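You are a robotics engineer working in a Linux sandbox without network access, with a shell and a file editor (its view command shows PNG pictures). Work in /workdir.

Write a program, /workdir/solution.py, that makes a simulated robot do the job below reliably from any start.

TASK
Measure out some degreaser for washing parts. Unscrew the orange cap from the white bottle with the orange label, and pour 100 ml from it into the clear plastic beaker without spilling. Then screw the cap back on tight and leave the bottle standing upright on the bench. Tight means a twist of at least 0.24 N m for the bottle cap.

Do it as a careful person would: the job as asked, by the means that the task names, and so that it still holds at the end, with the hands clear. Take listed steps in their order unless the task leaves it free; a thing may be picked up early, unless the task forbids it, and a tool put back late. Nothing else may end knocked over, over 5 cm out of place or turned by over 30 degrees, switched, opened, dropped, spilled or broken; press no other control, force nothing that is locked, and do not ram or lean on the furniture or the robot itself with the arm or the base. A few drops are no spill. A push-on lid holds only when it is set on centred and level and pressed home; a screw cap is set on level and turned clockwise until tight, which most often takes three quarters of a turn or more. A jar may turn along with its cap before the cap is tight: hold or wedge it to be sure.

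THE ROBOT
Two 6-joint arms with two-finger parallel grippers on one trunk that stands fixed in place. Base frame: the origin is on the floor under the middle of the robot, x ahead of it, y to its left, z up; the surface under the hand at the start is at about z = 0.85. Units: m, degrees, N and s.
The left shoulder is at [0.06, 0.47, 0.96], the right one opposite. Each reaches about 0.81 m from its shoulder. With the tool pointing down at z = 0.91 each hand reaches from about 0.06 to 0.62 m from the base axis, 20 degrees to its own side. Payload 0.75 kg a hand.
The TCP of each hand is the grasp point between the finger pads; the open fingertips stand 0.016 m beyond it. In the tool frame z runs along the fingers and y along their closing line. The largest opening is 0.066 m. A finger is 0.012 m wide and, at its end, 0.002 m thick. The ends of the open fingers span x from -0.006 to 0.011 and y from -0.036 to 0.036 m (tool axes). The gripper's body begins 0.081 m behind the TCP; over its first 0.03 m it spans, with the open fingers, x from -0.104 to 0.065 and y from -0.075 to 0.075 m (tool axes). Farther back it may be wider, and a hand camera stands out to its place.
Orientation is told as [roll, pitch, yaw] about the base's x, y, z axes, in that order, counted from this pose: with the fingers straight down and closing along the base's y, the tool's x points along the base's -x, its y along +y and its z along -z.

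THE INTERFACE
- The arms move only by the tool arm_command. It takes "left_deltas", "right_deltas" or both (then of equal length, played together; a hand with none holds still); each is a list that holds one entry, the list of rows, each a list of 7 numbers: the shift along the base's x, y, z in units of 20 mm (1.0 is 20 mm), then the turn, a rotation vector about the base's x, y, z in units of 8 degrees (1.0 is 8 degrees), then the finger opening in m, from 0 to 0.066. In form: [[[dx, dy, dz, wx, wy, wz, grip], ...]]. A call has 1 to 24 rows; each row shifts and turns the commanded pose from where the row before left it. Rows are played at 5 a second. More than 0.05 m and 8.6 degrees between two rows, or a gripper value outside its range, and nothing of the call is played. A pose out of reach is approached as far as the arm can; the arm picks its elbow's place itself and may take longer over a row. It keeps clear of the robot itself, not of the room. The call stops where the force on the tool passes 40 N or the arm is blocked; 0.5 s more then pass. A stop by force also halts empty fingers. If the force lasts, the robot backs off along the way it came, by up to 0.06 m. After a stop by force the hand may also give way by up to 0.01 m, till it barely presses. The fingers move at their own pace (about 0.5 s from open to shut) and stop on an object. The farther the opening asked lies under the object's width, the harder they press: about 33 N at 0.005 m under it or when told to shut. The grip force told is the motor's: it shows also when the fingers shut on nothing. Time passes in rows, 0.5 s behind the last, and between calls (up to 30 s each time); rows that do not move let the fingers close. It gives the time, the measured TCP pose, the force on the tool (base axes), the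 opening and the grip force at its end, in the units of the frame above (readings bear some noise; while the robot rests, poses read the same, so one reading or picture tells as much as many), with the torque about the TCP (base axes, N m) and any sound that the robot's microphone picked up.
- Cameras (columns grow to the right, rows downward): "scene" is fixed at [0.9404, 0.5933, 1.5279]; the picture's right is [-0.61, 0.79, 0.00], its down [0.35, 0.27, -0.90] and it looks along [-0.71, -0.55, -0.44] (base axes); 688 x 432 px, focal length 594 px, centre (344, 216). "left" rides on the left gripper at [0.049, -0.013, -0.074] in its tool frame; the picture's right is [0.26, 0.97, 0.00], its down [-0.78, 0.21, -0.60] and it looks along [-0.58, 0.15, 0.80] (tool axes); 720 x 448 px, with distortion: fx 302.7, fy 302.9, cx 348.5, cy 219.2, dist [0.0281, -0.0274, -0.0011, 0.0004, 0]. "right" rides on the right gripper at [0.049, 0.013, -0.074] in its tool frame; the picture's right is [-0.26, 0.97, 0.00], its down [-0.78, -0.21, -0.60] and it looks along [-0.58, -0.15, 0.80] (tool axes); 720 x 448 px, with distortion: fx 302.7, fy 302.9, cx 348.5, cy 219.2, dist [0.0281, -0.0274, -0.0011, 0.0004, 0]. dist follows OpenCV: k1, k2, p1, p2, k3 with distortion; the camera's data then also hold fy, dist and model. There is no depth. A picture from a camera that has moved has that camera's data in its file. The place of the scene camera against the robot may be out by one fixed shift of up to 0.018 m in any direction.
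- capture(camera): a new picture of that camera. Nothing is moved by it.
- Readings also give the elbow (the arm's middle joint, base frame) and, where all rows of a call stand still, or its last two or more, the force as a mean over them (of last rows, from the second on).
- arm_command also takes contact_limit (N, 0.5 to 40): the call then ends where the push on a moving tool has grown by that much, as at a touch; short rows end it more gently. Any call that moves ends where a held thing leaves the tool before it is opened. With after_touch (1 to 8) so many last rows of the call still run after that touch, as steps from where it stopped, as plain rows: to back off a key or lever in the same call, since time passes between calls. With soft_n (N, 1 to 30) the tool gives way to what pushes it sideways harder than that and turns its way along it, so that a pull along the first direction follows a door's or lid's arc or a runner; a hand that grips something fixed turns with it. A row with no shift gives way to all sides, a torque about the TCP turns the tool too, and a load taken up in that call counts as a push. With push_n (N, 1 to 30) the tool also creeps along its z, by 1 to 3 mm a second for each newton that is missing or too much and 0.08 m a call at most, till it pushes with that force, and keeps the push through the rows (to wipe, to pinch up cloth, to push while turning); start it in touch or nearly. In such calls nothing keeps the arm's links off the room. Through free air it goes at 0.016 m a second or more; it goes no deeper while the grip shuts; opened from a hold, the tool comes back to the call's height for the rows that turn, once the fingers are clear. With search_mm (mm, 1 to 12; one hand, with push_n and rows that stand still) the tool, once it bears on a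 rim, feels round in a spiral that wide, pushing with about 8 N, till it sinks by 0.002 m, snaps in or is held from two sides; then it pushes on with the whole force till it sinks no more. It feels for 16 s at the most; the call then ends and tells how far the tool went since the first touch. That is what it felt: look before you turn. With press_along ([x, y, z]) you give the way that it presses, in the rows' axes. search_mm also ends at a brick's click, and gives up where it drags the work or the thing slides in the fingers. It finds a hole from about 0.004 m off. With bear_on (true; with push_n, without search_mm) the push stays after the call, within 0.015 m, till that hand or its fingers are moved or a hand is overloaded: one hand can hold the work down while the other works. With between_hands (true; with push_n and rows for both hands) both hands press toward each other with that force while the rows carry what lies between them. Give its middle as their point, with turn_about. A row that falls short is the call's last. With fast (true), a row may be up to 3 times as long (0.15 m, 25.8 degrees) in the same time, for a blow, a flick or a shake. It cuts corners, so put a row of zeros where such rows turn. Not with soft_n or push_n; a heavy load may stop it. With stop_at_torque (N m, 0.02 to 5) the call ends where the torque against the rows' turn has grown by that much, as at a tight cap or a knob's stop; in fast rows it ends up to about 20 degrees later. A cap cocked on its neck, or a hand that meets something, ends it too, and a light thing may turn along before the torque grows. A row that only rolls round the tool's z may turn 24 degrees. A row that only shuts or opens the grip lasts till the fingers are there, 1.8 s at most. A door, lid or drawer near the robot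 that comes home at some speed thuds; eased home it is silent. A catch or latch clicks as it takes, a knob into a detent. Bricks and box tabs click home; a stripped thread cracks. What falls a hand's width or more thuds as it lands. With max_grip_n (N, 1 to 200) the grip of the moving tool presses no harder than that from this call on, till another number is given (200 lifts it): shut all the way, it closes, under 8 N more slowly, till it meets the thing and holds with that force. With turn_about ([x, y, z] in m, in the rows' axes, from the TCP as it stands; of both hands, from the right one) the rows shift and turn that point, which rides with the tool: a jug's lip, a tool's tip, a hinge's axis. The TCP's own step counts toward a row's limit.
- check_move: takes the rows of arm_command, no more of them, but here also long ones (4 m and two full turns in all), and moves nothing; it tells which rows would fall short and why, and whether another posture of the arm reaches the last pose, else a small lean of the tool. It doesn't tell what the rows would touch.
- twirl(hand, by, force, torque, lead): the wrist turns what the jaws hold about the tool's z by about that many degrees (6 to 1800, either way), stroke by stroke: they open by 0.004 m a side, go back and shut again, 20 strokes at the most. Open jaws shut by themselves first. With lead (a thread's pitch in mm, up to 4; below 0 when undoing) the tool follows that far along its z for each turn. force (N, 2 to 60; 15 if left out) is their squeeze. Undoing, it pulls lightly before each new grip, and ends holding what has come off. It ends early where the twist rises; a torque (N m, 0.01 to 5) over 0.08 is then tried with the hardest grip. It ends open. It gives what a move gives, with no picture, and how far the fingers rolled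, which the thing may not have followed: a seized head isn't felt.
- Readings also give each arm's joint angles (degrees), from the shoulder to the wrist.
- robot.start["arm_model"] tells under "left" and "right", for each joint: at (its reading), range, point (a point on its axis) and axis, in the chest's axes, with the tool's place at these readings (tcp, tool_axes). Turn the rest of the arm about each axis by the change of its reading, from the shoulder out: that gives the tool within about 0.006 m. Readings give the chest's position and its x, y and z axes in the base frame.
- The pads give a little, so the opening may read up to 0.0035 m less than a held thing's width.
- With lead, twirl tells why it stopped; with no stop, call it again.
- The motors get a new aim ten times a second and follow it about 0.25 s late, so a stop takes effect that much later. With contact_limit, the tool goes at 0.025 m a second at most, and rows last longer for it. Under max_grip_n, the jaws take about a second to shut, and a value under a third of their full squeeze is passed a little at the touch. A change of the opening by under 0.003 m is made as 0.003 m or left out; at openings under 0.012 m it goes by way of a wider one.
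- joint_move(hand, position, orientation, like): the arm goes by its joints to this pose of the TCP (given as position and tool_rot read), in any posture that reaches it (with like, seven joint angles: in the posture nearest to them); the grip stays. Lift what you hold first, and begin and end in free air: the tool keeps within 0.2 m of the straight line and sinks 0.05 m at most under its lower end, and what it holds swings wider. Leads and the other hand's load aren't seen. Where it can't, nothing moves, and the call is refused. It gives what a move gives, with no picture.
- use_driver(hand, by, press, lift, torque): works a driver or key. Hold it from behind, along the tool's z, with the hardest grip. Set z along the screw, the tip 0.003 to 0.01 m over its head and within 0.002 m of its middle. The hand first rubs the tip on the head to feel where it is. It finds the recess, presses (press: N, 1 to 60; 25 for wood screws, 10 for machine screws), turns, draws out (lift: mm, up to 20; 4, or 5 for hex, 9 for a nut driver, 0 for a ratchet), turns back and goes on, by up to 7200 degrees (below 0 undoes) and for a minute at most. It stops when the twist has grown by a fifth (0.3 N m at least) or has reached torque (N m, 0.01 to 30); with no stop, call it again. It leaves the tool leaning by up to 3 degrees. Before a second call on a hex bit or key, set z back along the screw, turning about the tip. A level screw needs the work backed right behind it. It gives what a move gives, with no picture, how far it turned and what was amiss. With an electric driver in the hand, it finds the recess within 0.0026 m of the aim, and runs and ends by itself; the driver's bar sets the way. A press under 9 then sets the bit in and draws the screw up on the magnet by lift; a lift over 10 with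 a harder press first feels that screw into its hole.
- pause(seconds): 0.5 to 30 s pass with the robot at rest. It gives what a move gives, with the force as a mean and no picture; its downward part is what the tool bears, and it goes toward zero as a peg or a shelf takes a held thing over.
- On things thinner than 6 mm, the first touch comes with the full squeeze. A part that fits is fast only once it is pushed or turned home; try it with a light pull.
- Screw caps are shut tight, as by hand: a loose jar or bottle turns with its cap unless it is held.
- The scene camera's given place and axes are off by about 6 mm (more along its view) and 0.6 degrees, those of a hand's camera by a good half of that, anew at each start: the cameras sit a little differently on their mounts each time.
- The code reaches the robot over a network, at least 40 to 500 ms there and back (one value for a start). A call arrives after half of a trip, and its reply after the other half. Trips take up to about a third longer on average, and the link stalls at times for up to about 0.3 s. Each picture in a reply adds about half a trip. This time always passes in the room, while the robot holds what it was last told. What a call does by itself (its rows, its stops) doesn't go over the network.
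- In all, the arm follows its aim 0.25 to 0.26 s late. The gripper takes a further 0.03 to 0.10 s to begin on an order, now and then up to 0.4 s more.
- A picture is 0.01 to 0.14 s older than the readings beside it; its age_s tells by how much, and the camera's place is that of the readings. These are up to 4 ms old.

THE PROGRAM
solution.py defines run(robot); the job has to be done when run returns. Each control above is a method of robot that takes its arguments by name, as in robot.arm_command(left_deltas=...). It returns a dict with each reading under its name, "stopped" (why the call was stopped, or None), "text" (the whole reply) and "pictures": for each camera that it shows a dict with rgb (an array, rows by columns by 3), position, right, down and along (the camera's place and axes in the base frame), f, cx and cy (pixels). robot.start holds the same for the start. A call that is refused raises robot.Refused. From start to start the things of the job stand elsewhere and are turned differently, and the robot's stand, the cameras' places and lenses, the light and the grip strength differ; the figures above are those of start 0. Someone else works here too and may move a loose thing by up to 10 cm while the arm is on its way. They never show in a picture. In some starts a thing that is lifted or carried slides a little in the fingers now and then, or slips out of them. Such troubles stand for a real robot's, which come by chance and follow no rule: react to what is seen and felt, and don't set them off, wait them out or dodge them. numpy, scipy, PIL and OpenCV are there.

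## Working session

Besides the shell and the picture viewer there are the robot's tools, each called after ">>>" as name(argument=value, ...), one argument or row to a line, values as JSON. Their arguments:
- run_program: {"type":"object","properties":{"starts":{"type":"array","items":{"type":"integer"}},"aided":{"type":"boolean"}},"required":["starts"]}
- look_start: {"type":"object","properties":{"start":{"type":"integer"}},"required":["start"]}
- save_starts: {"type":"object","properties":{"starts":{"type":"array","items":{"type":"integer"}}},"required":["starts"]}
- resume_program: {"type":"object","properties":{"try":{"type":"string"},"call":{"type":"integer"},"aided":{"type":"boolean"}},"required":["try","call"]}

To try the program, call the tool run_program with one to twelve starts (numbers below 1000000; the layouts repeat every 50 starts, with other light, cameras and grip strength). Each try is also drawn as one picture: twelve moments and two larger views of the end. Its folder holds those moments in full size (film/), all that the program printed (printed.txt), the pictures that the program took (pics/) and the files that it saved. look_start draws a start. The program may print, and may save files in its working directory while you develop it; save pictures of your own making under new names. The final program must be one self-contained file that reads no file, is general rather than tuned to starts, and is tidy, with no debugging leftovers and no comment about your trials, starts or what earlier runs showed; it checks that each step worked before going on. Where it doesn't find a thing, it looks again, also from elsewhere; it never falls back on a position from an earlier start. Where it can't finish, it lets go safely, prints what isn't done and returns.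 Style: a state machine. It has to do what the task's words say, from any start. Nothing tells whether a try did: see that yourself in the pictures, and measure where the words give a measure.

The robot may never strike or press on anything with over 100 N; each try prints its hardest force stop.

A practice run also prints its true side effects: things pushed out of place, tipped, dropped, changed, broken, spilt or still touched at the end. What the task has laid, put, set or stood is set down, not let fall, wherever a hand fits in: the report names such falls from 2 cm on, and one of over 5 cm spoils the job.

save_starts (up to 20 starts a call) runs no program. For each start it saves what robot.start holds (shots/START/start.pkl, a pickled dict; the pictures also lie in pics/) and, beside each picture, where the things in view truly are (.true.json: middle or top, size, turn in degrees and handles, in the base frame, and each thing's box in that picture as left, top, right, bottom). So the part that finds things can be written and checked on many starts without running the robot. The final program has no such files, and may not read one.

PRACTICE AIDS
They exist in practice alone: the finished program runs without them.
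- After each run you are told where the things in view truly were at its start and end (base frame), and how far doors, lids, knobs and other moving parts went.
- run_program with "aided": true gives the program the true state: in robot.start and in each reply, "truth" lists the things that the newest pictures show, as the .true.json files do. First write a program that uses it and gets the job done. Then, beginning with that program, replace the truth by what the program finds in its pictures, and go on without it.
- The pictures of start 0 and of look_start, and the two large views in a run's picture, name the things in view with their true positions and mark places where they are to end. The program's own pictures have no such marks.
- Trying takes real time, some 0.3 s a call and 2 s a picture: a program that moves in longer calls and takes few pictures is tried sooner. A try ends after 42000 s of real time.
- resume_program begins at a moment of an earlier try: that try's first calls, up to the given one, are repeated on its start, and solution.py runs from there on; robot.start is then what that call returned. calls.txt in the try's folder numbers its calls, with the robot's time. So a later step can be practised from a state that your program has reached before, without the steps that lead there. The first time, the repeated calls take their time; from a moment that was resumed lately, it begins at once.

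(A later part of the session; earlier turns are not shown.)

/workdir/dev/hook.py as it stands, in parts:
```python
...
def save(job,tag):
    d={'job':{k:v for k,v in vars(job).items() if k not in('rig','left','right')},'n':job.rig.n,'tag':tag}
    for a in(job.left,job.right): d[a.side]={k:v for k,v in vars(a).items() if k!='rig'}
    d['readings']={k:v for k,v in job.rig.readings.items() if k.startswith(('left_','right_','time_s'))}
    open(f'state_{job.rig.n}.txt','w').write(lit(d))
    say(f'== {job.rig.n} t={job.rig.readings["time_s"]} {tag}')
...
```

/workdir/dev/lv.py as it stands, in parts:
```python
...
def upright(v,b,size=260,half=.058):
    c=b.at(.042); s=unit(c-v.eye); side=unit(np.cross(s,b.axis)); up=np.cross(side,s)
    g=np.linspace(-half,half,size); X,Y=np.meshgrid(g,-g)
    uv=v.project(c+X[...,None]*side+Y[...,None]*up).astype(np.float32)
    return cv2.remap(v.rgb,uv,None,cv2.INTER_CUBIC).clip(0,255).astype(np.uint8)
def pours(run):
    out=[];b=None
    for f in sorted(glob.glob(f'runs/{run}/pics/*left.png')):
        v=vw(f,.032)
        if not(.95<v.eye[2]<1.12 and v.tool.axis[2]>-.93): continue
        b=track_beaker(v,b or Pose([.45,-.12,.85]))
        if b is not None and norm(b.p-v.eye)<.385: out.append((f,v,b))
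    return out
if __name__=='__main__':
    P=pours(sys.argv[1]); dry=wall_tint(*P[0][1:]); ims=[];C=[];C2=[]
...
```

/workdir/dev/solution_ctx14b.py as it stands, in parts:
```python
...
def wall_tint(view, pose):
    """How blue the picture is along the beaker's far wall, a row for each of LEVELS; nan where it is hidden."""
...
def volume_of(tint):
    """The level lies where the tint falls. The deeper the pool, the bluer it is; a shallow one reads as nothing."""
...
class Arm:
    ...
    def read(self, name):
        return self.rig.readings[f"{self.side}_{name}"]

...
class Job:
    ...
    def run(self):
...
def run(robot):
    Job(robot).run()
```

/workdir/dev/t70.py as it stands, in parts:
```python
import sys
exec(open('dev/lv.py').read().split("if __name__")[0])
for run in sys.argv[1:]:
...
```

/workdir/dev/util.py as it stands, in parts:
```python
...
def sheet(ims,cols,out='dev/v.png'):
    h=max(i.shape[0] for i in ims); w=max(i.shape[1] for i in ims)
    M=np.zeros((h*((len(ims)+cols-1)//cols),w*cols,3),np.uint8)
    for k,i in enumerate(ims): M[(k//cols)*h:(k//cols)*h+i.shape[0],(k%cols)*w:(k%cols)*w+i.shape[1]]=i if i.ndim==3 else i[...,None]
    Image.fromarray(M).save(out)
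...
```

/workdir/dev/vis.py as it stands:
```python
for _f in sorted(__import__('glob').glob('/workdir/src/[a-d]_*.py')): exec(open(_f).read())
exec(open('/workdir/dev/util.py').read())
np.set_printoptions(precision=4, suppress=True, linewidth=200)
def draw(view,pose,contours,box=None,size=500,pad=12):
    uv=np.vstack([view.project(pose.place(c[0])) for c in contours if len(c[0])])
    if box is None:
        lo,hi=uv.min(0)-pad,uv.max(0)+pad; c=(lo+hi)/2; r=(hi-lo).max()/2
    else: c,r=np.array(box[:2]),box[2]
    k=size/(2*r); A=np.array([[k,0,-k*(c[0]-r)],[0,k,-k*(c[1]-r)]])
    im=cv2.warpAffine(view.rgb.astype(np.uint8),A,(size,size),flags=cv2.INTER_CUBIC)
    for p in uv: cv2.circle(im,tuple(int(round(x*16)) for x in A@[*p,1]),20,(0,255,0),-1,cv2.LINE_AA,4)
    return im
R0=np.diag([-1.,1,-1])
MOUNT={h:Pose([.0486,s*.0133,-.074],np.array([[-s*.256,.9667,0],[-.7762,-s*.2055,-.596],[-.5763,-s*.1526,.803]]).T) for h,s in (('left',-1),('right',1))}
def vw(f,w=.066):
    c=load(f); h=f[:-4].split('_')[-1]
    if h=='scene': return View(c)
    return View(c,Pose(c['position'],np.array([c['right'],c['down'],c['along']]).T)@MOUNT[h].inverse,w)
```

View /workdir/dev/z.png

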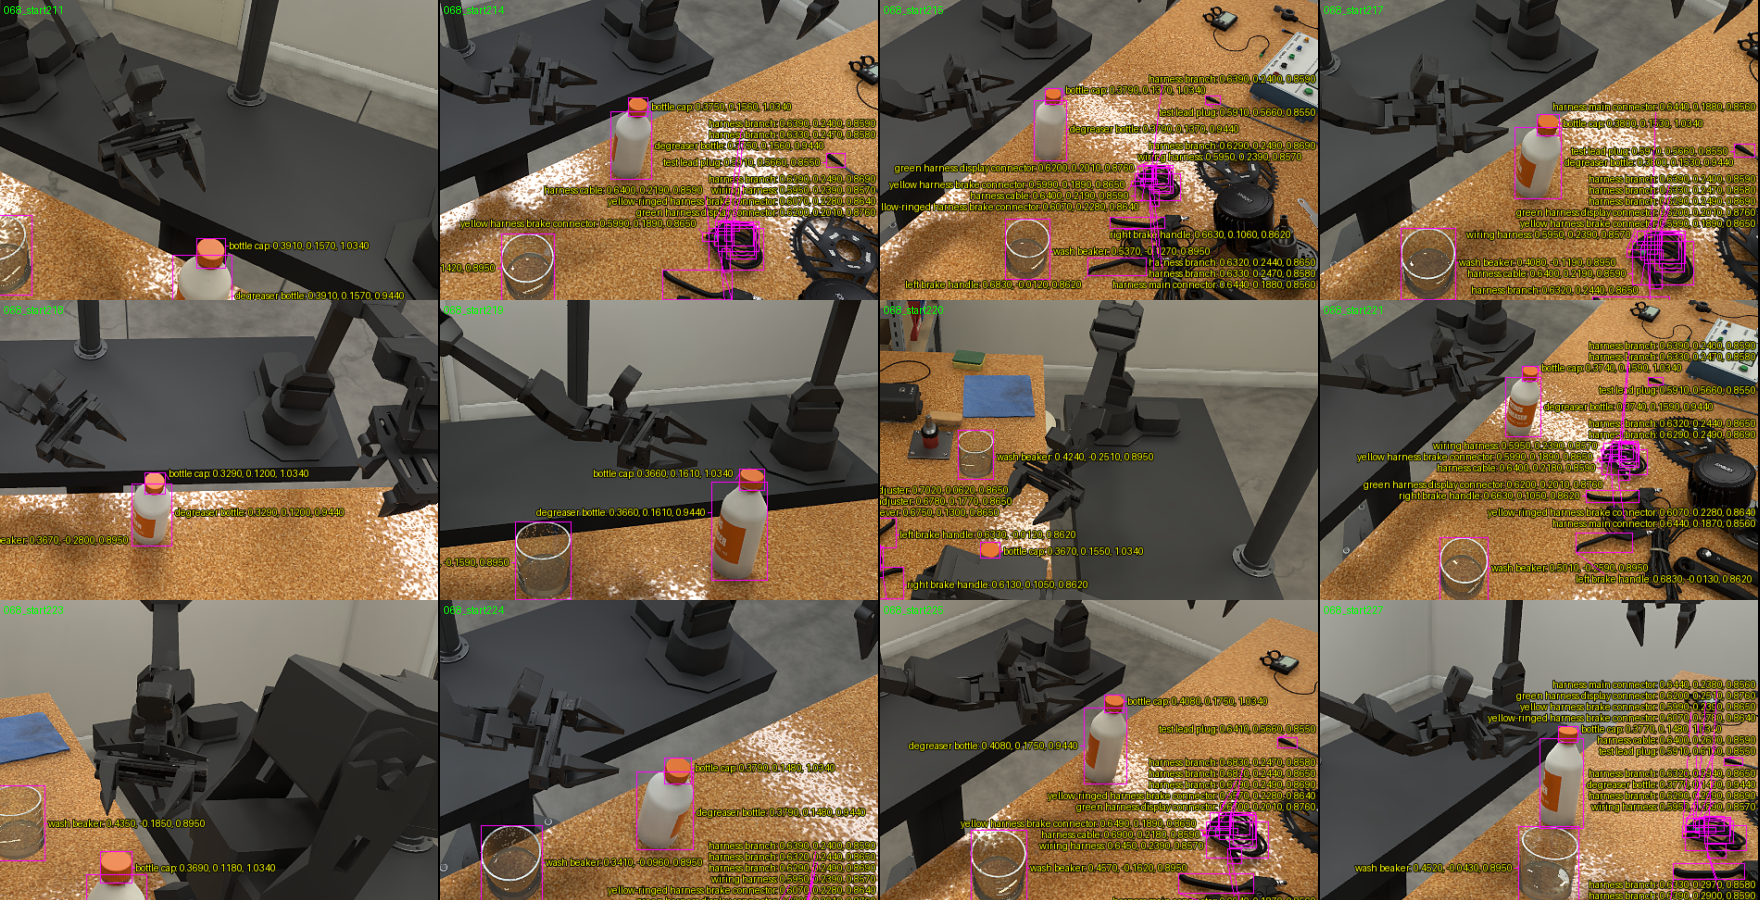

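>>> run_program(
  starts=[229,231,233,234,235,236,237,238,239,240,242,243],
  aided=false,
)

```text
start 229: the program ran to its end; ended at 476 s after 306 calls; force stops 0; side effects: none; picture: runs/069_start229/film.png
truly, at the start (base frame, m): degreaser bottle middle [0.436, 0.18, 0.944], turned 116.0 degrees; wash beaker middle [0.441, -0.032, 0.895], turned 172.0 degrees; bottle cap middle [0.436, 0.18, 1.033], turned 116.0 degrees; microfibre cloth middle [0.48, -0.512, 0.853], its own corners [[0.37, -0.417, 0.854], [0.385, -0.619, 0.853], [0.589, -0.607, 0.855], [0.576, -0.402, 0.856]], 100% lying open; nail brush middle [0.62, -0.37, 0.867], turned -5.0 degrees
truly, at the end (base frame, m): degreaser bottle middle [0.405, 0.157, 0.944], turned 110.0 degrees; wash beaker middle [0.441, -0.032, 0.895], turned 172.0 degrees; bottle cap middle [0.405, 0.157, 1.034], turned -179.0 degrees; yellow harness brake connector middle [0.649, 0.239, 0.865], turned -60.0 degrees; wiring harness middle [0.645, 0.289, 0.857], turned 163.0 degrees; yellow-ringed harness brake connector middle [0.657, 0.278, 0.864], turned -121.0 degrees; harness branch middle [0.679, 0.299, 0.869]; green harness display connector middle [0.67, 0.251, 0.876], turned -59.0 degrees; harness branch middle [0.682, 0.294, 0.865]; test lead plug middle [0.641, 0.616, 0.855], turned 96.0 degrees; harness branch middle [0.683, 0.297, 0.858]; harness branch middle [0.689, 0.29, 0.859]; harness cable middle [0.69, 0.269, 0.859]; right brake handle middle [0.713, 0.156, 0.862], turned to -0.0 degrees (shut 0.0, open 22.0); harness main connector middle [0.694, 0.238, 0.856], turned 56.0 degrees
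truly, parts that move: right brake handle turns from 0 (shut) to 22 (open) degrees: -0 at the start, -0 to -0 on the way, -0 at the end; left brake handle turns from 0 (shut) to 22 (open) degrees: -0 at the start, -0 to -0 on the way, -0 at the end; left barrel adjuster turns from 0 (shut) to 1800 (open) degrees: 0 at the start, 0 to 0 on the way, 0 at the end
Done: about 98 ml poured, cap tight, bottle standing

start 231: the program ran to its end; ended at 441 s after 312 calls; force stops 0; side effects: none; picture: runs/069_start231/film.png
truly, at the start (base frame, m): degreaser bottle middle [0.435, 0.127, 0.944], turned 6.0 degrees; wash beaker middle [0.398, -0.142, 0.895], turned -26.0 degrees; bottle cap middle [0.435, 0.127, 1.033], turned 6.0 degrees; microfibre cloth middle [0.38, -0.612, 0.853], its own corners [[0.27, -0.517, 0.854], [0.285, -0.719, 0.853], [0.489, -0.707, 0.855], [0.476, -0.502, 0.856]], 100% lying open; nail brush middle [0.52, -0.47, 0.867], turned -5.0 degrees; lock ring middle [0.55, -0.38, 0.9], turned -90.0 degrees; yellow harness brake connector middle [0.549, 0.139, 0.865], turned -60.0 degrees; blue-ringed harness throttle connector middle [0.559, 0.153, 0.868], turned -80.0 degrees; yellow-ringed harness brake connector middle [0.557, 0.178, 0.864], turned -121.0 degrees; wiring harness middle [0.545, 0.189, 0.857], turned 163.0 degrees; green harness display connector middle [0.57, 0.151, 0.876], turned -59.0 degrees; harness branch middle [0.579, 0.199, 0.869]; harness branch middle [0.582, 0.194, 0.865]; harness branch middle [0.583, 0.197, 0.858]; harness branch middle [0.589, 0.19, 0.859]; harness cable middle [0.59, 0.169, 0.859]
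truly, at the end (base frame, m): degreaser bottle middle [0.376, 0.15, 0.944], turned 9.0 degrees; wash beaker middle [0.398, -0.142, 0.895], turned -26.0 degrees; bottle cap middle [0.376, 0.15, 1.034], turned 83.0 degrees; yellow harness brake connector middle [0.549, 0.139, 0.865], turned -60.0 degrees; blue-ringed harness throttle connector middle [0.559, 0.153, 0.868], turned -80.0 degrees; green harness display connector middle [0.57, 0.151, 0.876], turned -59.0 degrees; yellow-ringed harness brake connector middle [0.557, 0.178, 0.864], turned -121.0 degrees; wiring harness middle [0.545, 0.189, 0.857], turned 163.0 degrees; test lead plug middle [0.541, 0.516, 0.855], turned 96.0 degrees; harness branch middle [0.579, 0.199, 0.869]; harness branch middle [0.582, 0.194, 0.865]; harness main connector middle [0.594, 0.138, 0.856], turned 56.0 degrees; harness cable middle [0.59, 0.169, 0.859]; harness branch middle [0.583, 0.197, 0.858]; right brake handle middle [0.613, 0.056, 0.862], turned to -0.0 degrees (shut 0.0, open 22.0); harness branch middle [0.589, 0.19, 0.859]
truly, parts that move: right brake handle turns from 0 (shut) to 22 (open) degrees: -0 at the start, -0 to -0 on the way, -0 at the end; left brake handle turns from 0 (shut) to 22 (open) degrees: -0 at the start, -0 to -0 on the way, -0 at the end; right barrel adjuster turns from 0 (shut) to 1800 (open) degrees: 0 at the start, 0 to 0 on the way, 0 at the end
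Done: about 100 ml poured, cap tight, bottle standing

start 233: the program ran to its end; ended at 424 s after 310 calls; force stops 0; side effects: none; picture: runs/069_start233/film.png
truly, at the start (base frame, m): degreaser bottle middle [0.489, 0.162, 0.944], turned -136.0 degrees; wash beaker middle [0.378, -0.167, 0.895], turned -71.0 degrees; bottle cap middle [0.489, 0.162, 1.033], turned -136.0 degrees; lock ring middle [0.55, -0.28, 0.9], turned -90.0 degrees; handlebar display middle [0.383, 0.95, 0.865], turned -90.0 degrees; test lead plug middle [0.541, 0.616, 0.855], turned 96.0 degrees; display lead middle [0.484, 0.9, 0.852]
truly, at the end (base frame, m): degreaser bottle middle [0.401, 0.146, 0.944], turned -131.0 degrees; wash beaker middle [0.378, -0.167, 0.895], turned -71.0 degrees; bottle cap middle [0.401, 0.146, 1.034], turned -78.0 degrees; right brake handle middle [0.613, 0.156, 0.862], turned to -0.0 degrees (shut 0.0, open 22.0); left brake handle middle [0.633, 0.038, 0.862], turned to -0.0 degrees (shut 0.0, open 22.0); left brake lever middle [0.652, 0.102, 0.865], turned -90.0 degrees; right brake lever middle [0.675, 0.18, 0.865], turned -90.0 degrees; chainring middle [0.697, 0.44, 0.86], turned 95.0 degrees; lock ring middle [0.55, -0.28, 0.9], turned -90.0 degrees; cable band middle [0.735, 0.083, 0.863], turned -90.0 degrees; wrapped motor power lead middle [0.737, 0.077, 0.86]
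truly, parts that move: left brake handle turns from 0 (shut) to 22 (open) degrees: -0 at the start, -0 to -0 on the way, -0 at the end; right brake handle turns from 0 (shut) to 22 (open) degrees: -0 at the start, -0 to -0 on the way, -0 at the end; left barrel adjuster turns from 0 (shut) to 1800 (open) degrees: 0 at the start, 0 to 0 on the way, 0 at the end; motor spindle turns from 0 (shut) to 360 (open) degrees: -0 at the start, -0 to -0 on the way, -0 at the end; right barrel adjuster turns from 0 (shut) to 1800 (open) degrees: 0 at the start, 0 to 0 on the way, 0 at the end
Done: about 99 ml poured, cap tight, bottle standing

start 234: the program ran to its end; ended at 437 s after 305 calls; force stops 0; side effects: none; picture: runs/069_start234/film.png
truly, at the start (base frame, m): degreaser bottle middle [0.411, 0.045, 0.944], turned 97.0 degrees; wash beaker middle [0.519, -0.08, 0.895], turned -134.0 degrees; bottle cap middle [0.411, 0.045, 1.033], turned 97.0 degrees
truly, at the end (base frame, m): degreaser bottle middle [0.403, 0.168, 0.944], turned 102.0 degrees; wash beaker middle [0.519, -0.08, 0.895], turned -134.0 degrees; bottle cap middle [0.403, 0.168, 1.034], turned 155.0 degrees; right brake handle middle [0.713, 0.156, 0.862], turned to -0.0 degrees (shut 0.0, open 22.0); harness cable middle [0.69, 0.269, 0.859]; left brake handle middle [0.733, 0.038, 0.862], turned to -0.0 degrees (shut 0.0, open 22.0)
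truly, parts that move: left brake handle turns from 0 (shut) to 22 (open) degrees: -0 at the start, -0 to -0 on the way, -0 at the end; right brake handle turns from 0 (shut) to 22 (open) degrees: -0 at the start, -0 to -0 on the way, -0 at the end
Done: about 98 ml poured, cap tight, bottle standing

start 235: the program ran to its end; ended at 462 s after 345 calls; force stops 0; side effects: none; picture: runs/069_start235/film.png
truly, at the start (base frame, m): degreaser bottle middle [0.439, 0.017, 0.944], turned -79.0 degrees; wash beaker middle [0.339, -0.143, 0.895], turned -101.0 degrees; bottle cap middle [0.439, 0.017, 1.033], turned -79.0 degrees; yellow harness brake connector middle [0.549, 0.189, 0.865], turned -60.0 degrees; blue-ringed harness throttle connector middle [0.559, 0.203, 0.868], turned -80.0 degrees; green harness display connector middle [0.57, 0.201, 0.876], turned -59.0 degrees; yellow-ringed harness brake connector middle [0.557, 0.228, 0.864], turned -121.0 degrees; wiring harness middle [0.545, 0.239, 0.857], turned 163.0 degrees; lock ring middle [0.55, -0.33, 0.9], turned -90.0 degrees; harness branch middle [0.579, 0.249, 0.869]; harness branch middle [0.582, 0.244, 0.865]; harness cable middle [0.59, 0.218, 0.859]; harness branch middle [0.583, 0.247, 0.858]; right brake handle middle [0.613, 0.105, 0.862], turned to -0.0 degrees (shut 0.0, open 22.0)
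truly, at the end (base frame, m): degreaser bottle middle [0.348, 0.12, 0.944], turned -24.0 degrees; wash beaker middle [0.339, -0.143, 0.895], turned -101.0 degrees; bottle cap middle [0.348, 0.12, 1.034], turned 14.0 degrees; chainring middle [0.697, 0.39, 0.86], turned 95.0 degrees; left brake lever middle [0.652, 0.052, 0.865], turned -90.0 degrees; right brake lever middle [0.675, 0.13, 0.865], turned -90.0 degrees; right barrel adjuster middle [0.678, 0.177, 0.865], turned to 0.0 degrees (shut 0.0, open 1800.0)
truly, parts that move: right brake handle turns from 0 (shut) to 22 (open) degrees: -0 at the start, -0 to -0 on the way, -0 at the end; left brake handle turns from 0 (shut) to 22 (open) degrees: -0 at the start, -0 to -0 on the way, -0 at the end; left barrel adjuster turns from 0 (shut) to 1800 (open) degrees: 0 at the start, 0 to 0 on the way, 0 at the end; right barrel adjuster turns from 0 (shut) to 1800 (open) degrees: 0 at the start, 0 to 0 on the way, 0 at the end
the bottle has shifted in the fingers
Done: about 98 ml poured, cap tight, bottle standing

start 236: the program ran to its end; ended at 423 s after 302 calls; force stops 0; side effects: none; picture: runs/069_start236/film.png
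truly, at the start (base frame, m): degreaser bottle middle [0.487, 0.023, 0.944], turned 25.0 degrees; wash beaker middle [0.324, -0.176, 0.895], turned 122.0 degrees; bottle cap middle [0.487, 0.023, 1.033], turned 25.0 degrees; yellow harness brake connector middle [0.549, 0.139, 0.865], turned -60.0 degrees; blue-ringed harness throttle connector middle [0.559, 0.153, 0.868], turned -80.0 degrees; green harness display connector middle [0.57, 0.151, 0.876], turned -59.0 degrees; yellow-ringed harness brake connector middle [0.557, 0.178, 0.864], turned -121.0 degrees; wiring harness middle [0.545, 0.189, 0.857], turned 163.0 degrees; harness branch middle [0.579, 0.199, 0.869]; harness branch middle [0.582, 0.194, 0.865]; harness cable middle [0.59, 0.169, 0.859]; harness branch middle [0.583, 0.197, 0.858]; harness branch middle [0.589, 0.19, 0.859]; harness main connector middle [0.594, 0.138, 0.856], turned 56.0 degrees
truly, at the end (base frame, m): degreaser bottle middle [0.39, 0.123, 0.944], turned 50.0 degrees; wash beaker middle [0.324, -0.176, 0.895], turned 122.0 degrees; bottle cap middle [0.39, 0.123, 1.034], turned 105.0 degrees; yellow harness brake connector middle [0.549, 0.139, 0.865], turned -60.0 degrees; green harness display connector middle [0.57, 0.151, 0.876], turned -59.0 degrees; yellow-ringed harness brake connector middle [0.557, 0.178, 0.864], turned -121.0 degrees; wiring harness middle [0.545, 0.189, 0.857], turned 163.0 degrees; test lead plug middle [0.541, 0.516, 0.855], turned 96.0 degrees; right brake handle middle [0.613, 0.056, 0.862], turned to -0.0 degrees (shut 0.0, open 22.0); harness main connector middle [0.594, 0.138, 0.856], turned 56.0 degrees; harness branch middle [0.579, 0.199, 0.869]; harness cable middle [0.59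, 0.169, 0.859]; harness branch middle [0.582, 0.194, 0.865]; harness branch middle [0.583, 0.197, 0.858]; harness branch middle [0.589, 0.19, 0.859]; left brake handle middle [0.633, -0.062, 0.862], turned to -0.0 degrees (shut 0.0, open 22.0)
truly, parts that move: left brake handle turns from 0 (shut) to 22 (open) degrees: -0 at the start, -0 to -0 on the way, -0 at the end; right brake handle turns from 0 (shut) to 22 (open) degrees: -0 at the start, -0 to -0 on the way, -0 at the end; run button slides from 0 (shut) to 4 (open) mm: -0 at the start, -0 to -0 on the way, -0 at the end; right barrel adjuster turns from 0 (shut) to 1800 (open) degrees: 0 at the start, 0 to 0 on the way, 0 at the end
Done: about 100 ml poured, cap tight, bottle standing

start 237: the program ran to its end; ended at 446 s after 327 calls; force stops 0; side effects: none; picture: runs/069_start237/film.png
truly, at the start (base frame, m): degreaser bottle middle [0.505, 0.183, 0.944], turned -53.0 degrees; wash beaker middle [0.367, -0.029, 0.895], turned -74.0 degrees; bottle cap middle [0.505, 0.183, 1.033], turned -53.0 degrees; microfibre cloth middle [0.43, -0.512, 0.853], its own corners [[0.32, -0.417, 0.854], [0.335, -0.619, 0.853], [0.539, -0.607, 0.855], [0.526, -0.402, 0.856]], 100% lying open; yellow harness brake connector middle [0.599, 0.239, 0.865], turned -60.0 degrees; wiring harness middle [0.595, 0.289, 0.857], turned 163.0 degrees; yellow-ringed harness brake connector middle [0.607, 0.278, 0.864], turned -121.0 degrees; blue-ringed harness throttle connector middle [0.609, 0.253, 0.868], turned -80.0 degrees; nail brush middle [0.57, -0.37, 0.867], turned -5.0 degrees; green harness display connector middle [0.62, 0.251, 0.876], turned -59.0 degrees; harness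 branch middle [0.629, 0.299, 0.869]; harness branch middle [0.632, 0.294, 0.865]; sponge middle [0.53, -0.68, 0.866]; harness branch middle [0.633, 0.297, 0.858]; harness branch middle [0.639, 0.29, 0.859]; harness cable middle [0.64, 0.269, 0.859]
truly, at the end (base frame, m): degreaser bottle middle [0.361, 0.188, 0.944], turned -57.0 degrees; wash beaker middle [0.367, -0.029, 0.895], turned -74.0 degrees; bottle cap middle [0.361, 0.188, 1.034], turned 14.0 degrees; wiring harness middle [0.595, 0.289, 0.857], turned 163.0 degrees; yellow-ringed harness brake connector middle [0.607, 0.278, 0.864], turned -121.0 degrees; harness branch middle [0.629, 0.299, 0.869]; yellow harness brake connector middle [0.599, 0.239, 0.865], turned -60.0 degrees; harness branch middle [0.632, 0.294, 0.865]; green harness display connector middle [0.62, 0.251, 0.876], turned -59.0 degrees; harness branch middle [0.633, 0.297, 0.858]; test lead plug middle [0.591, 0.616, 0.855], turned 96.0 degrees; harness branch middle [0.639, 0.29, 0.859]; harness cable middle [0.64, 0.269, 0.859]; harness main connector middle [0.644, 0.238, 0.856], turned 56.0 degrees; right brake handle middle [0.663, 0.156, 0.862], turned to -0.0 degrees (shut 0.0, open 22.0); chainring middle [0.747, 0.44, 0.86], turned 95.0 degrees
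truly, parts that move: left brake handle turns from 0 (shut) to 22 (open) degrees: -0 at the start, -0 to -0 on the way, -0 at the end; right brake handle turns from 0 (shut) to 22 (open) degrees: -0 at the start, -0 to -0 on the way, -0 at the end; left barrel adjuster turns from 0 (shut) to 1800 (open) degrees: 0 at the start, 0 to 0 on the way, 0 at the end
Done: about 100 ml poured, cap tight, bottle standing

start 238: the program ran to its end; ended at 444 s after 344 calls; force stops 0; side effects: none; picture: runs/069_start238/film.png
truly, at the start (base frame, m): degreaser bottle middle [0.409, -0.029, 0.944], turned 12.0 degrees; wash beaker middle [0.529, -0.291, 0.895], turned -111.0 degrees; bottle cap middle [0.409, -0.029, 1.033], turned 12.0 degrees
truly, at the end (base frame, m): degreaser bottle middle [0.403, 0.166, 0.944], turned 8.0 degrees; wash beaker middle [0.529, -0.291, 0.895], turned -111.0 degrees; bottle cap middle [0.403, 0.166, 1.034], turned 89.0 degrees; green harness display connector middle [0.67, 0.151, 0.876], turned -59.0 degrees; harness branch middle [0.679, 0.199, 0.869]; harness cable middle [0.69, 0.169, 0.859]; right brake handle middle [0.713, 0.056, 0.862], turned to -0.0 degrees (shut 0.0, open 22.0)
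truly, parts that move: left brake handle turns from 0 (shut) to 22 (open) degrees: -0 at the start, -0 to -0 on the way, -0 at the end; right brake handle turns from 0 (shut) to 22 (open) degrees: -0 at the start, -0 to -0 on the way, -0 at the end; right barrel adjuster turns from 0 (shut) to 1800 (open) degrees: 0 at the start, 0 to 0 on the way, 0 at the end
the bottle has shifted in the fingers
Done: about 101 ml poured, cap tight, bottle standing

start 239: the program ran to its end; ended at 478 s after 323 calls; force stops 0; side effects: none; picture: runs/069_start239/film.png
truly, at the start (base frame, m): degreaser bottle middle [0.48, -0.047, 0.944], turned -65.0 degrees; wash beaker middle [0.312, -0.084, 0.895], turned 72.0 degrees; bottle cap middle [0.48, -0.047, 1.033], turned -65.0 degrees; lock ring middle [0.55, -0.33, 0.9], turned -90.0 degrees; test lead plug middle [0.541, 0.566, 0.855], turned 96.0 degrees; nail brush middle [0.52, -0.42, 0.867], turned -5.0 degrees
truly, at the end (base frame, m): degreaser bottle middle [0.337, 0.136, 0.944], turned -103.0 degrees; wash beaker middle [0.312, -0.084, 0.895], turned 72.0 degrees; bottle cap middle [0.337, 0.136, 1.034], turned -18.0 degrees; right brake handle middle [0.613, 0.105, 0.862], turned to -0.0 degrees (shut 0.0, open 22.0); chainring middle [0.697, 0.39, 0.86], turned 95.0 degrees; left brake handle middle [0.633, -0.012, 0.862], turned to -0.0 degrees (shut 0.0, open 22.0); brake lever lead middle [0.649, 0.058, 0.855]; right brake lever middle [0.675, 0.13, 0.865], turned -90.0 degrees
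truly, parts that move: left brake handle turns from 0 (shut) to 22 (open) degrees: -0 at the start, -0 to -0 on the way, -0 at the end; right brake handle turns from 0 (shut) to 22 (open) degrees: -0 at the start, -0 to -0 on the way, -0 at the end; left barrel adjuster turns from 0 (shut) to 1800 (open) degrees: 0 at the start, 0 to 0 on the way, 0 at the end; right barrel adjuster turns from 0 (shut) to 1800 (open) degrees: 0 at the start, 0 to 0 on the way, 0 at the end
Done: about 99 ml poured, cap tight, bottle standing

start 240: the program ran to its end; ended at 547 s after 318 calls; force stops 0; side effects: none; picture: runs/069_start240/film.png
truly, at the start (base frame, m): degreaser bottle middle [0.522, -0.003, 0.944], turned 31.0 degrees; wash beaker middle [0.529, -0.233, 0.895], turned -85.0 degrees; bottle cap middle [0.522, -0.003, 1.033], turned 31.0 degrees; display power button middle [0.436, 0.822, 0.869], slid to -0.0 (shut 0.0, open 0.004); assist minus button middle [0.45, 0.822, 0.869], slid to -0.0 (shut 0.0, open 0.004); assist plus button middle [0.465, 0.822, 0.869], slid to -0.0 (shut 0.0, open 0.004); handlebar display middle [0.433, 0.85, 0.865], turned -90.0 degrees; display lead middle [0.534, 0.8, 0.852]; lock ring middle [0.6, -0.38, 0.9], turned -90.0 degrees; test lead plug middle [0.591, 0.516, 0.855], turned 96.0 degrees
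truly, at the end (base frame, m): degreaser bottle middle [0.375, 0.159, 0.944], turned 49.0 degrees; wash beaker middle [0.529, -0.233, 0.895], turned -85.0 degrees; bottle cap middle [0.375, 0.159, 1.034], turned 115.0 degrees; yellow harness brake connector middle [0.599, 0.139, 0.865], turned -60.0 degrees; blue-ringed harness throttle connector middle [0.609, 0.153, 0.868], turned -80.0 degrees; green harness display connector middle [0.62, 0.151, 0.876], turned -59.0 degrees; yellow-ringed harness brake connector middle [0.607, 0.178, 0.864], turned -121.0 degrees; wiring harness middle [0.595, 0.189, 0.857], turned 163.0 degrees; harness cable middle [0.64, 0.168, 0.859]; right brake handle middle [0.663, 0.055, 0.862], turned to -0.0 degrees (shut 0.0, open 22.0); brake lever lead middle [0.699, 0.008, 0.855]; left brake handle middle [0.683, -0.063, 0.862], turned to -0.0 degrees (shut 0.0, open 22.0); left brake lever middle [0.702, 0.002, 0.865], turned -90.0 degrees; right brake lever middle [0.725, 0.08, 0.865], turned -90.0 degrees; chainring middle [0.747, 0.34, 0.86], turned 95.0 degrees
truly, parts that move: display power button slides from 0 (shut) to 4 (open) mm: -0 at the start, -0 to -0 on the way, -0 at the end; assist minus button slides from 0 (shut) to 4 (open) mm: -0 at the start, -0 to -0 on the way, -0 at the end; assist plus button slides from 0 (shut) to 4 (open) mm: -0 at the start, -0 to -0 on the way, -0 at the end; left brake handle turns from 0 (shut) to 22 (open) degrees: -0 at the start, -0 to -0 on the way, -0 at the end; right brake handle turns from 0 (shut) to 22 (open) degrees: -0 at the start, -0 to -0 on the way, -0 at the end; left barrel adjuster turns from 0 (shut) to 1800 (open) degrees: 0 at the start, 0 to 0 on the way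, 0 at the end
Done: about 102 ml poured, cap tight, bottle standing

start 242: the program ran to its end; ended at 448 s after 322 calls; force stops 0; side effects: none; picture: runs/069_start242/film.png
truly, at the start (base frame, m): degreaser bottle middle [0.574, 0.082, 0.944], turned 86.0 degrees; wash beaker middle [0.508, -0.143, 0.895], turned -23.0 degrees; bottle cap middle [0.574, 0.082, 1.033], turned 86.0 degrees; handlebar display middle [0.483, 0.9, 0.865], turned -90.0 degrees
truly, at the end (base frame, m): degreaser bottle middle [0.399, 0.158, 0.944], turned 103.0 degrees; wash beaker middle [0.508, -0.143, 0.895], turned -23.0 degrees; bottle cap middle [0.399, 0.158, 1.034], turned 171.0 degrees; right brake handle middle [0.713, 0.106, 0.862], turned to -0.0 degrees (shut 0.0, open 22.0); harness branch middle [0.679, 0.249, 0.869]; harness cable middle [0.69, 0.219, 0.859]; left brake handle middle [0.733, -0.012, 0.862], turned to -0.0 degrees (shut 0.0, open 22.0)
truly, parts that move: left brake handle turns from 0 (shut) to 22 (open) degrees: -0 at the start, -0 to -0 on the way, -0 at the end; right brake handle turns from 0 (shut) to 22 (open) degrees: -0 at the start, -0 to -0 on the way, -0 at the end
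Done: about 100 ml poured, cap tight, bottle standing

start 243: the program ran to its end; ended at 502 s after 291 calls; force stops 0; side effects: none; picture: runs/069_start243/film.png
truly, at the start (base frame, m): degreaser bottle middle [0.535, 0.061, 0.944], turned -74.0 degrees; wash beaker middle [0.538, -0.085, 0.895], turned -118.0 degrees; bottle cap middle [0.535, 0.061, 1.033], turned -74.0 degrees; yellow harness brake connector middle [0.599, 0.189, 0.865], turned -60.0 degrees
truly, at the end (base frame, m): degreaser bottle middle [0.385, 0.152, 0.944], turned -31.0 degrees; wash beaker middle [0.538, -0.085, 0.895], turned -118.0 degrees; bottle cap middle [0.385, 0.152, 1.034], turned 37.0 degrees; yellow harness brake connector middle [0.599, 0.189, 0.865], turned -60.0 degrees; green harness display connector middle [0.62, 0.201, 0.876], turned -59.0 degrees; yellow-ringed harness brake connector middle [0.607, 0.228, 0.864], turned -121.0 degrees; test lead plug middle [0.591, 0.566, 0.855], turned 96.0 degrees; wiring harness middle [0.595, 0.239, 0.857], turned 163.0 degrees; right brake handle middle [0.663, 0.106, 0.862], turned to -0.0 degrees (shut 0.0, open 22.0); harness main connector middle [0.644, 0.188, 0.856], turned 56.0 degrees; harness branch middle [0.629, 0.249, 0.869]; harness cable middle [0.64, 0.219, 0.859]; harness branch middle [0.632, 0.244, 0.865]; harness branch middle [0.633, 0.247, 0.858]; harness branch middle [0.639, 0.24, 0.859]; left brake handle middle [0.683, -0.012, 0.862], turned to -0.0 degrees (shut 0.0, open 22.0)
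truly, parts that move: left brake handle turns from 0 (shut) to 22 (open) degrees: -0 at the start, -0 to -0 on the way, -0 at the end; right brake handle turns from 0 (shut) to 22 (open) degrees: -0 at the start, -0 to -0 on the way, -0 at the end; left barrel adjuster turns from 0 (shut) to 1800 (open) degrees: 0 at the start, 0 to 0 on the way, 0 at the end
Done: about 99 ml poured, cap tight, bottle standing
```

```bash
cd /workdir && cat > dev/t72.py <<'E'
exec(open('dev/lv.py').read().split("if __name__")[0])
from multiprocessing import Pool
def one(run):
    P=pours(run); f,v,b=P[-1]; im=upright(v,b,300)
    a=volume_of(wall_tint(v,b)-wall_tint(*P[0][1:]))
    cv2.putText(im,f'{run[-3:]}: {a:.0f} ml',(4,16),0,.55,(0,255,0),2); return im
runs=sorted(d.split('/')[1] for d in glob.glob('runs/069_start*'))
with Pool(4) as p: sheet(p.map(one,runs),6)
E
python3 dev/t72.py; python3 - <<'E'
from PIL import Image, ImageDraw
import glob
fs=sorted(glob.glob('runs/069_start*/film.png'))
M=Image.new('RGB',(4*480,3*300))
for i,f in enumerate(fs):
    im=Image.open(f).convert('RGB').crop((960,400,1280,600)).resize((480,300),Image.LANCZOS)
    ImageDraw.Draw(im).text((60,4),f.split('/')[1],fill=(0,255,0)); M.paste(im,(i%4*480,i//4*300))
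M.save('dev/z.png')
E
cmp solution.py runs/069_start243/solution.py && cmp solution.py dev/solution_ctx14b.py && echo same; grep -n "#" solution.py | grep -v -- "-----" | cut -c1-150
```

```text
same
25:# The things are solids of revolution: (height over the foot, radius).
212:# A contour is (points in the thing's frame, their outward normals in the picture, cue).
213:# A cue tells how much the picture looks like that contour along the normals.
952:LEAST_GAP, SAFE_GAP, FREE_FRONT = 0.048, 0.09, 0.18  # from the bench's front edge
956:# (tilt, height of the mouth over the rim): as low as bottle and hand allow, since a long stream scatters.
1132:        self.bench = BENCH            # its height as the scene camera sees it
1133:        self.bottle = None            # the bottle where it stands, or last stood
1134:        self.beaker_at = None         # the middle of the beaker's rim
1135:        self.edge = None              # the x of the bench's front edge
1136:        self.to_room = np.zeros(3)    # from the right arm's places to the scene camera's
1137:        self.to_left = None           # from the right arm's places to the left arm's
1138:        self.azimuth = None           # from where the right hand holds the standing bottle
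1139:        self.held = None              # the bottle in the right tool's frame
1140:        self.girth = None             # the opening with which it was taken; it shrinks as the bottle comes to lean
1141:        self.aloft = self.stood = False  # whether it is off the bench, and whether it has been brought to a stand
1142:        self.cap = None               # the cap in the left tool's frame, told as the bottle that it would close
1143:        self.lying = None             # the cap's place on the bench as the left arm reads it, told alike
1144:        self.mouth = None             # the bottle as the left camera last saw it
1145:        self.beaker = None            # the beaker as the left camera last saw it
1146:        self.rim = None               # where the rim has proved to be while pouring
1147:        self.way = None               # from where the right hand pours
1148:        self.tilt = self.reached = 0.0  # the bottle's tilt now, and when it last poured
1149:        self.dry = 0.0                # the tint of the beaker's wall before anything went in
1150:        self.level = self.volume = 0.0  # what the beaker last showed, and last showed at rest
1152:        self.turned, self.idle = 0.0, 0.0  # how far the cap is screwed on, and the twist while it turned freely
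```

View /workdir/dev/v.png

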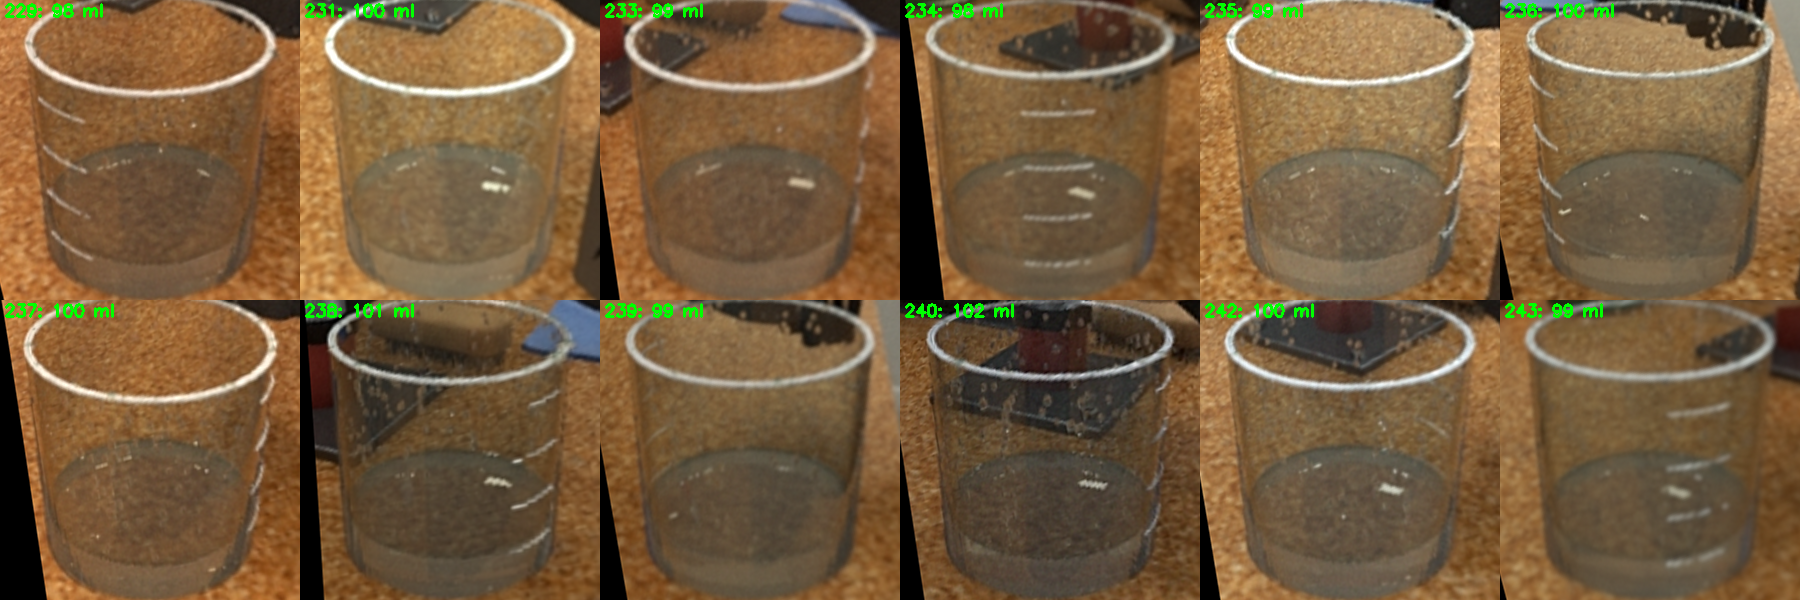

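View /workdir/dev/z.png

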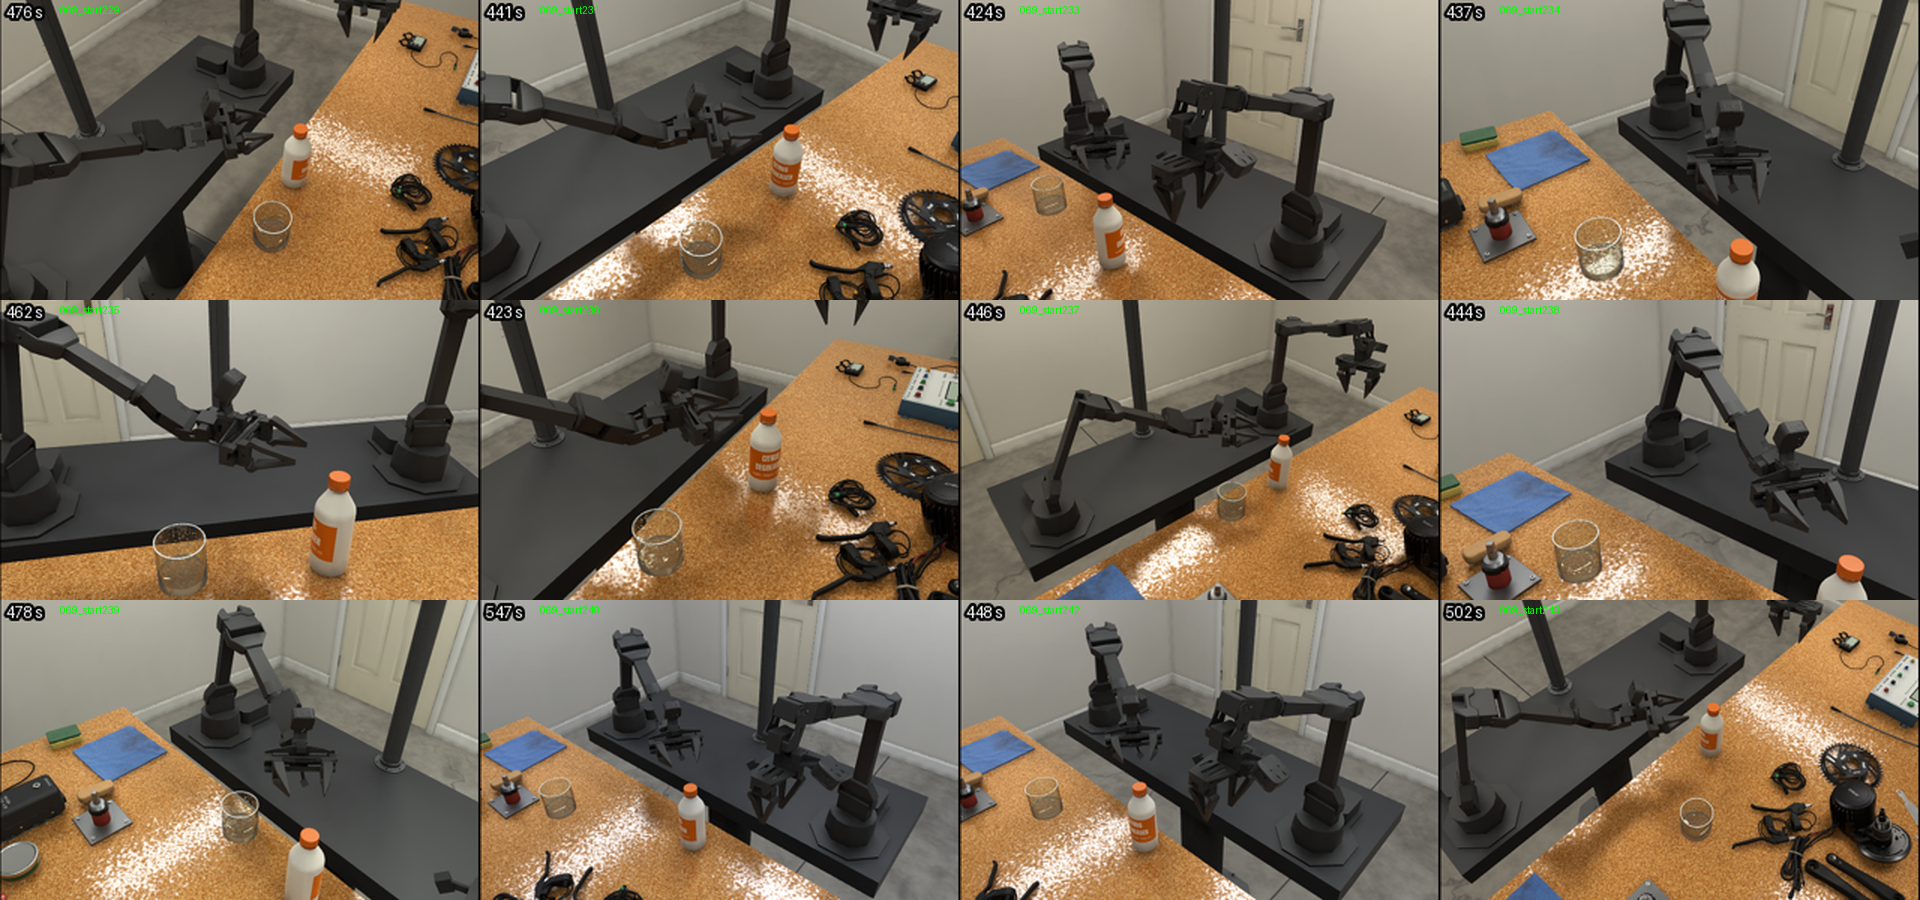

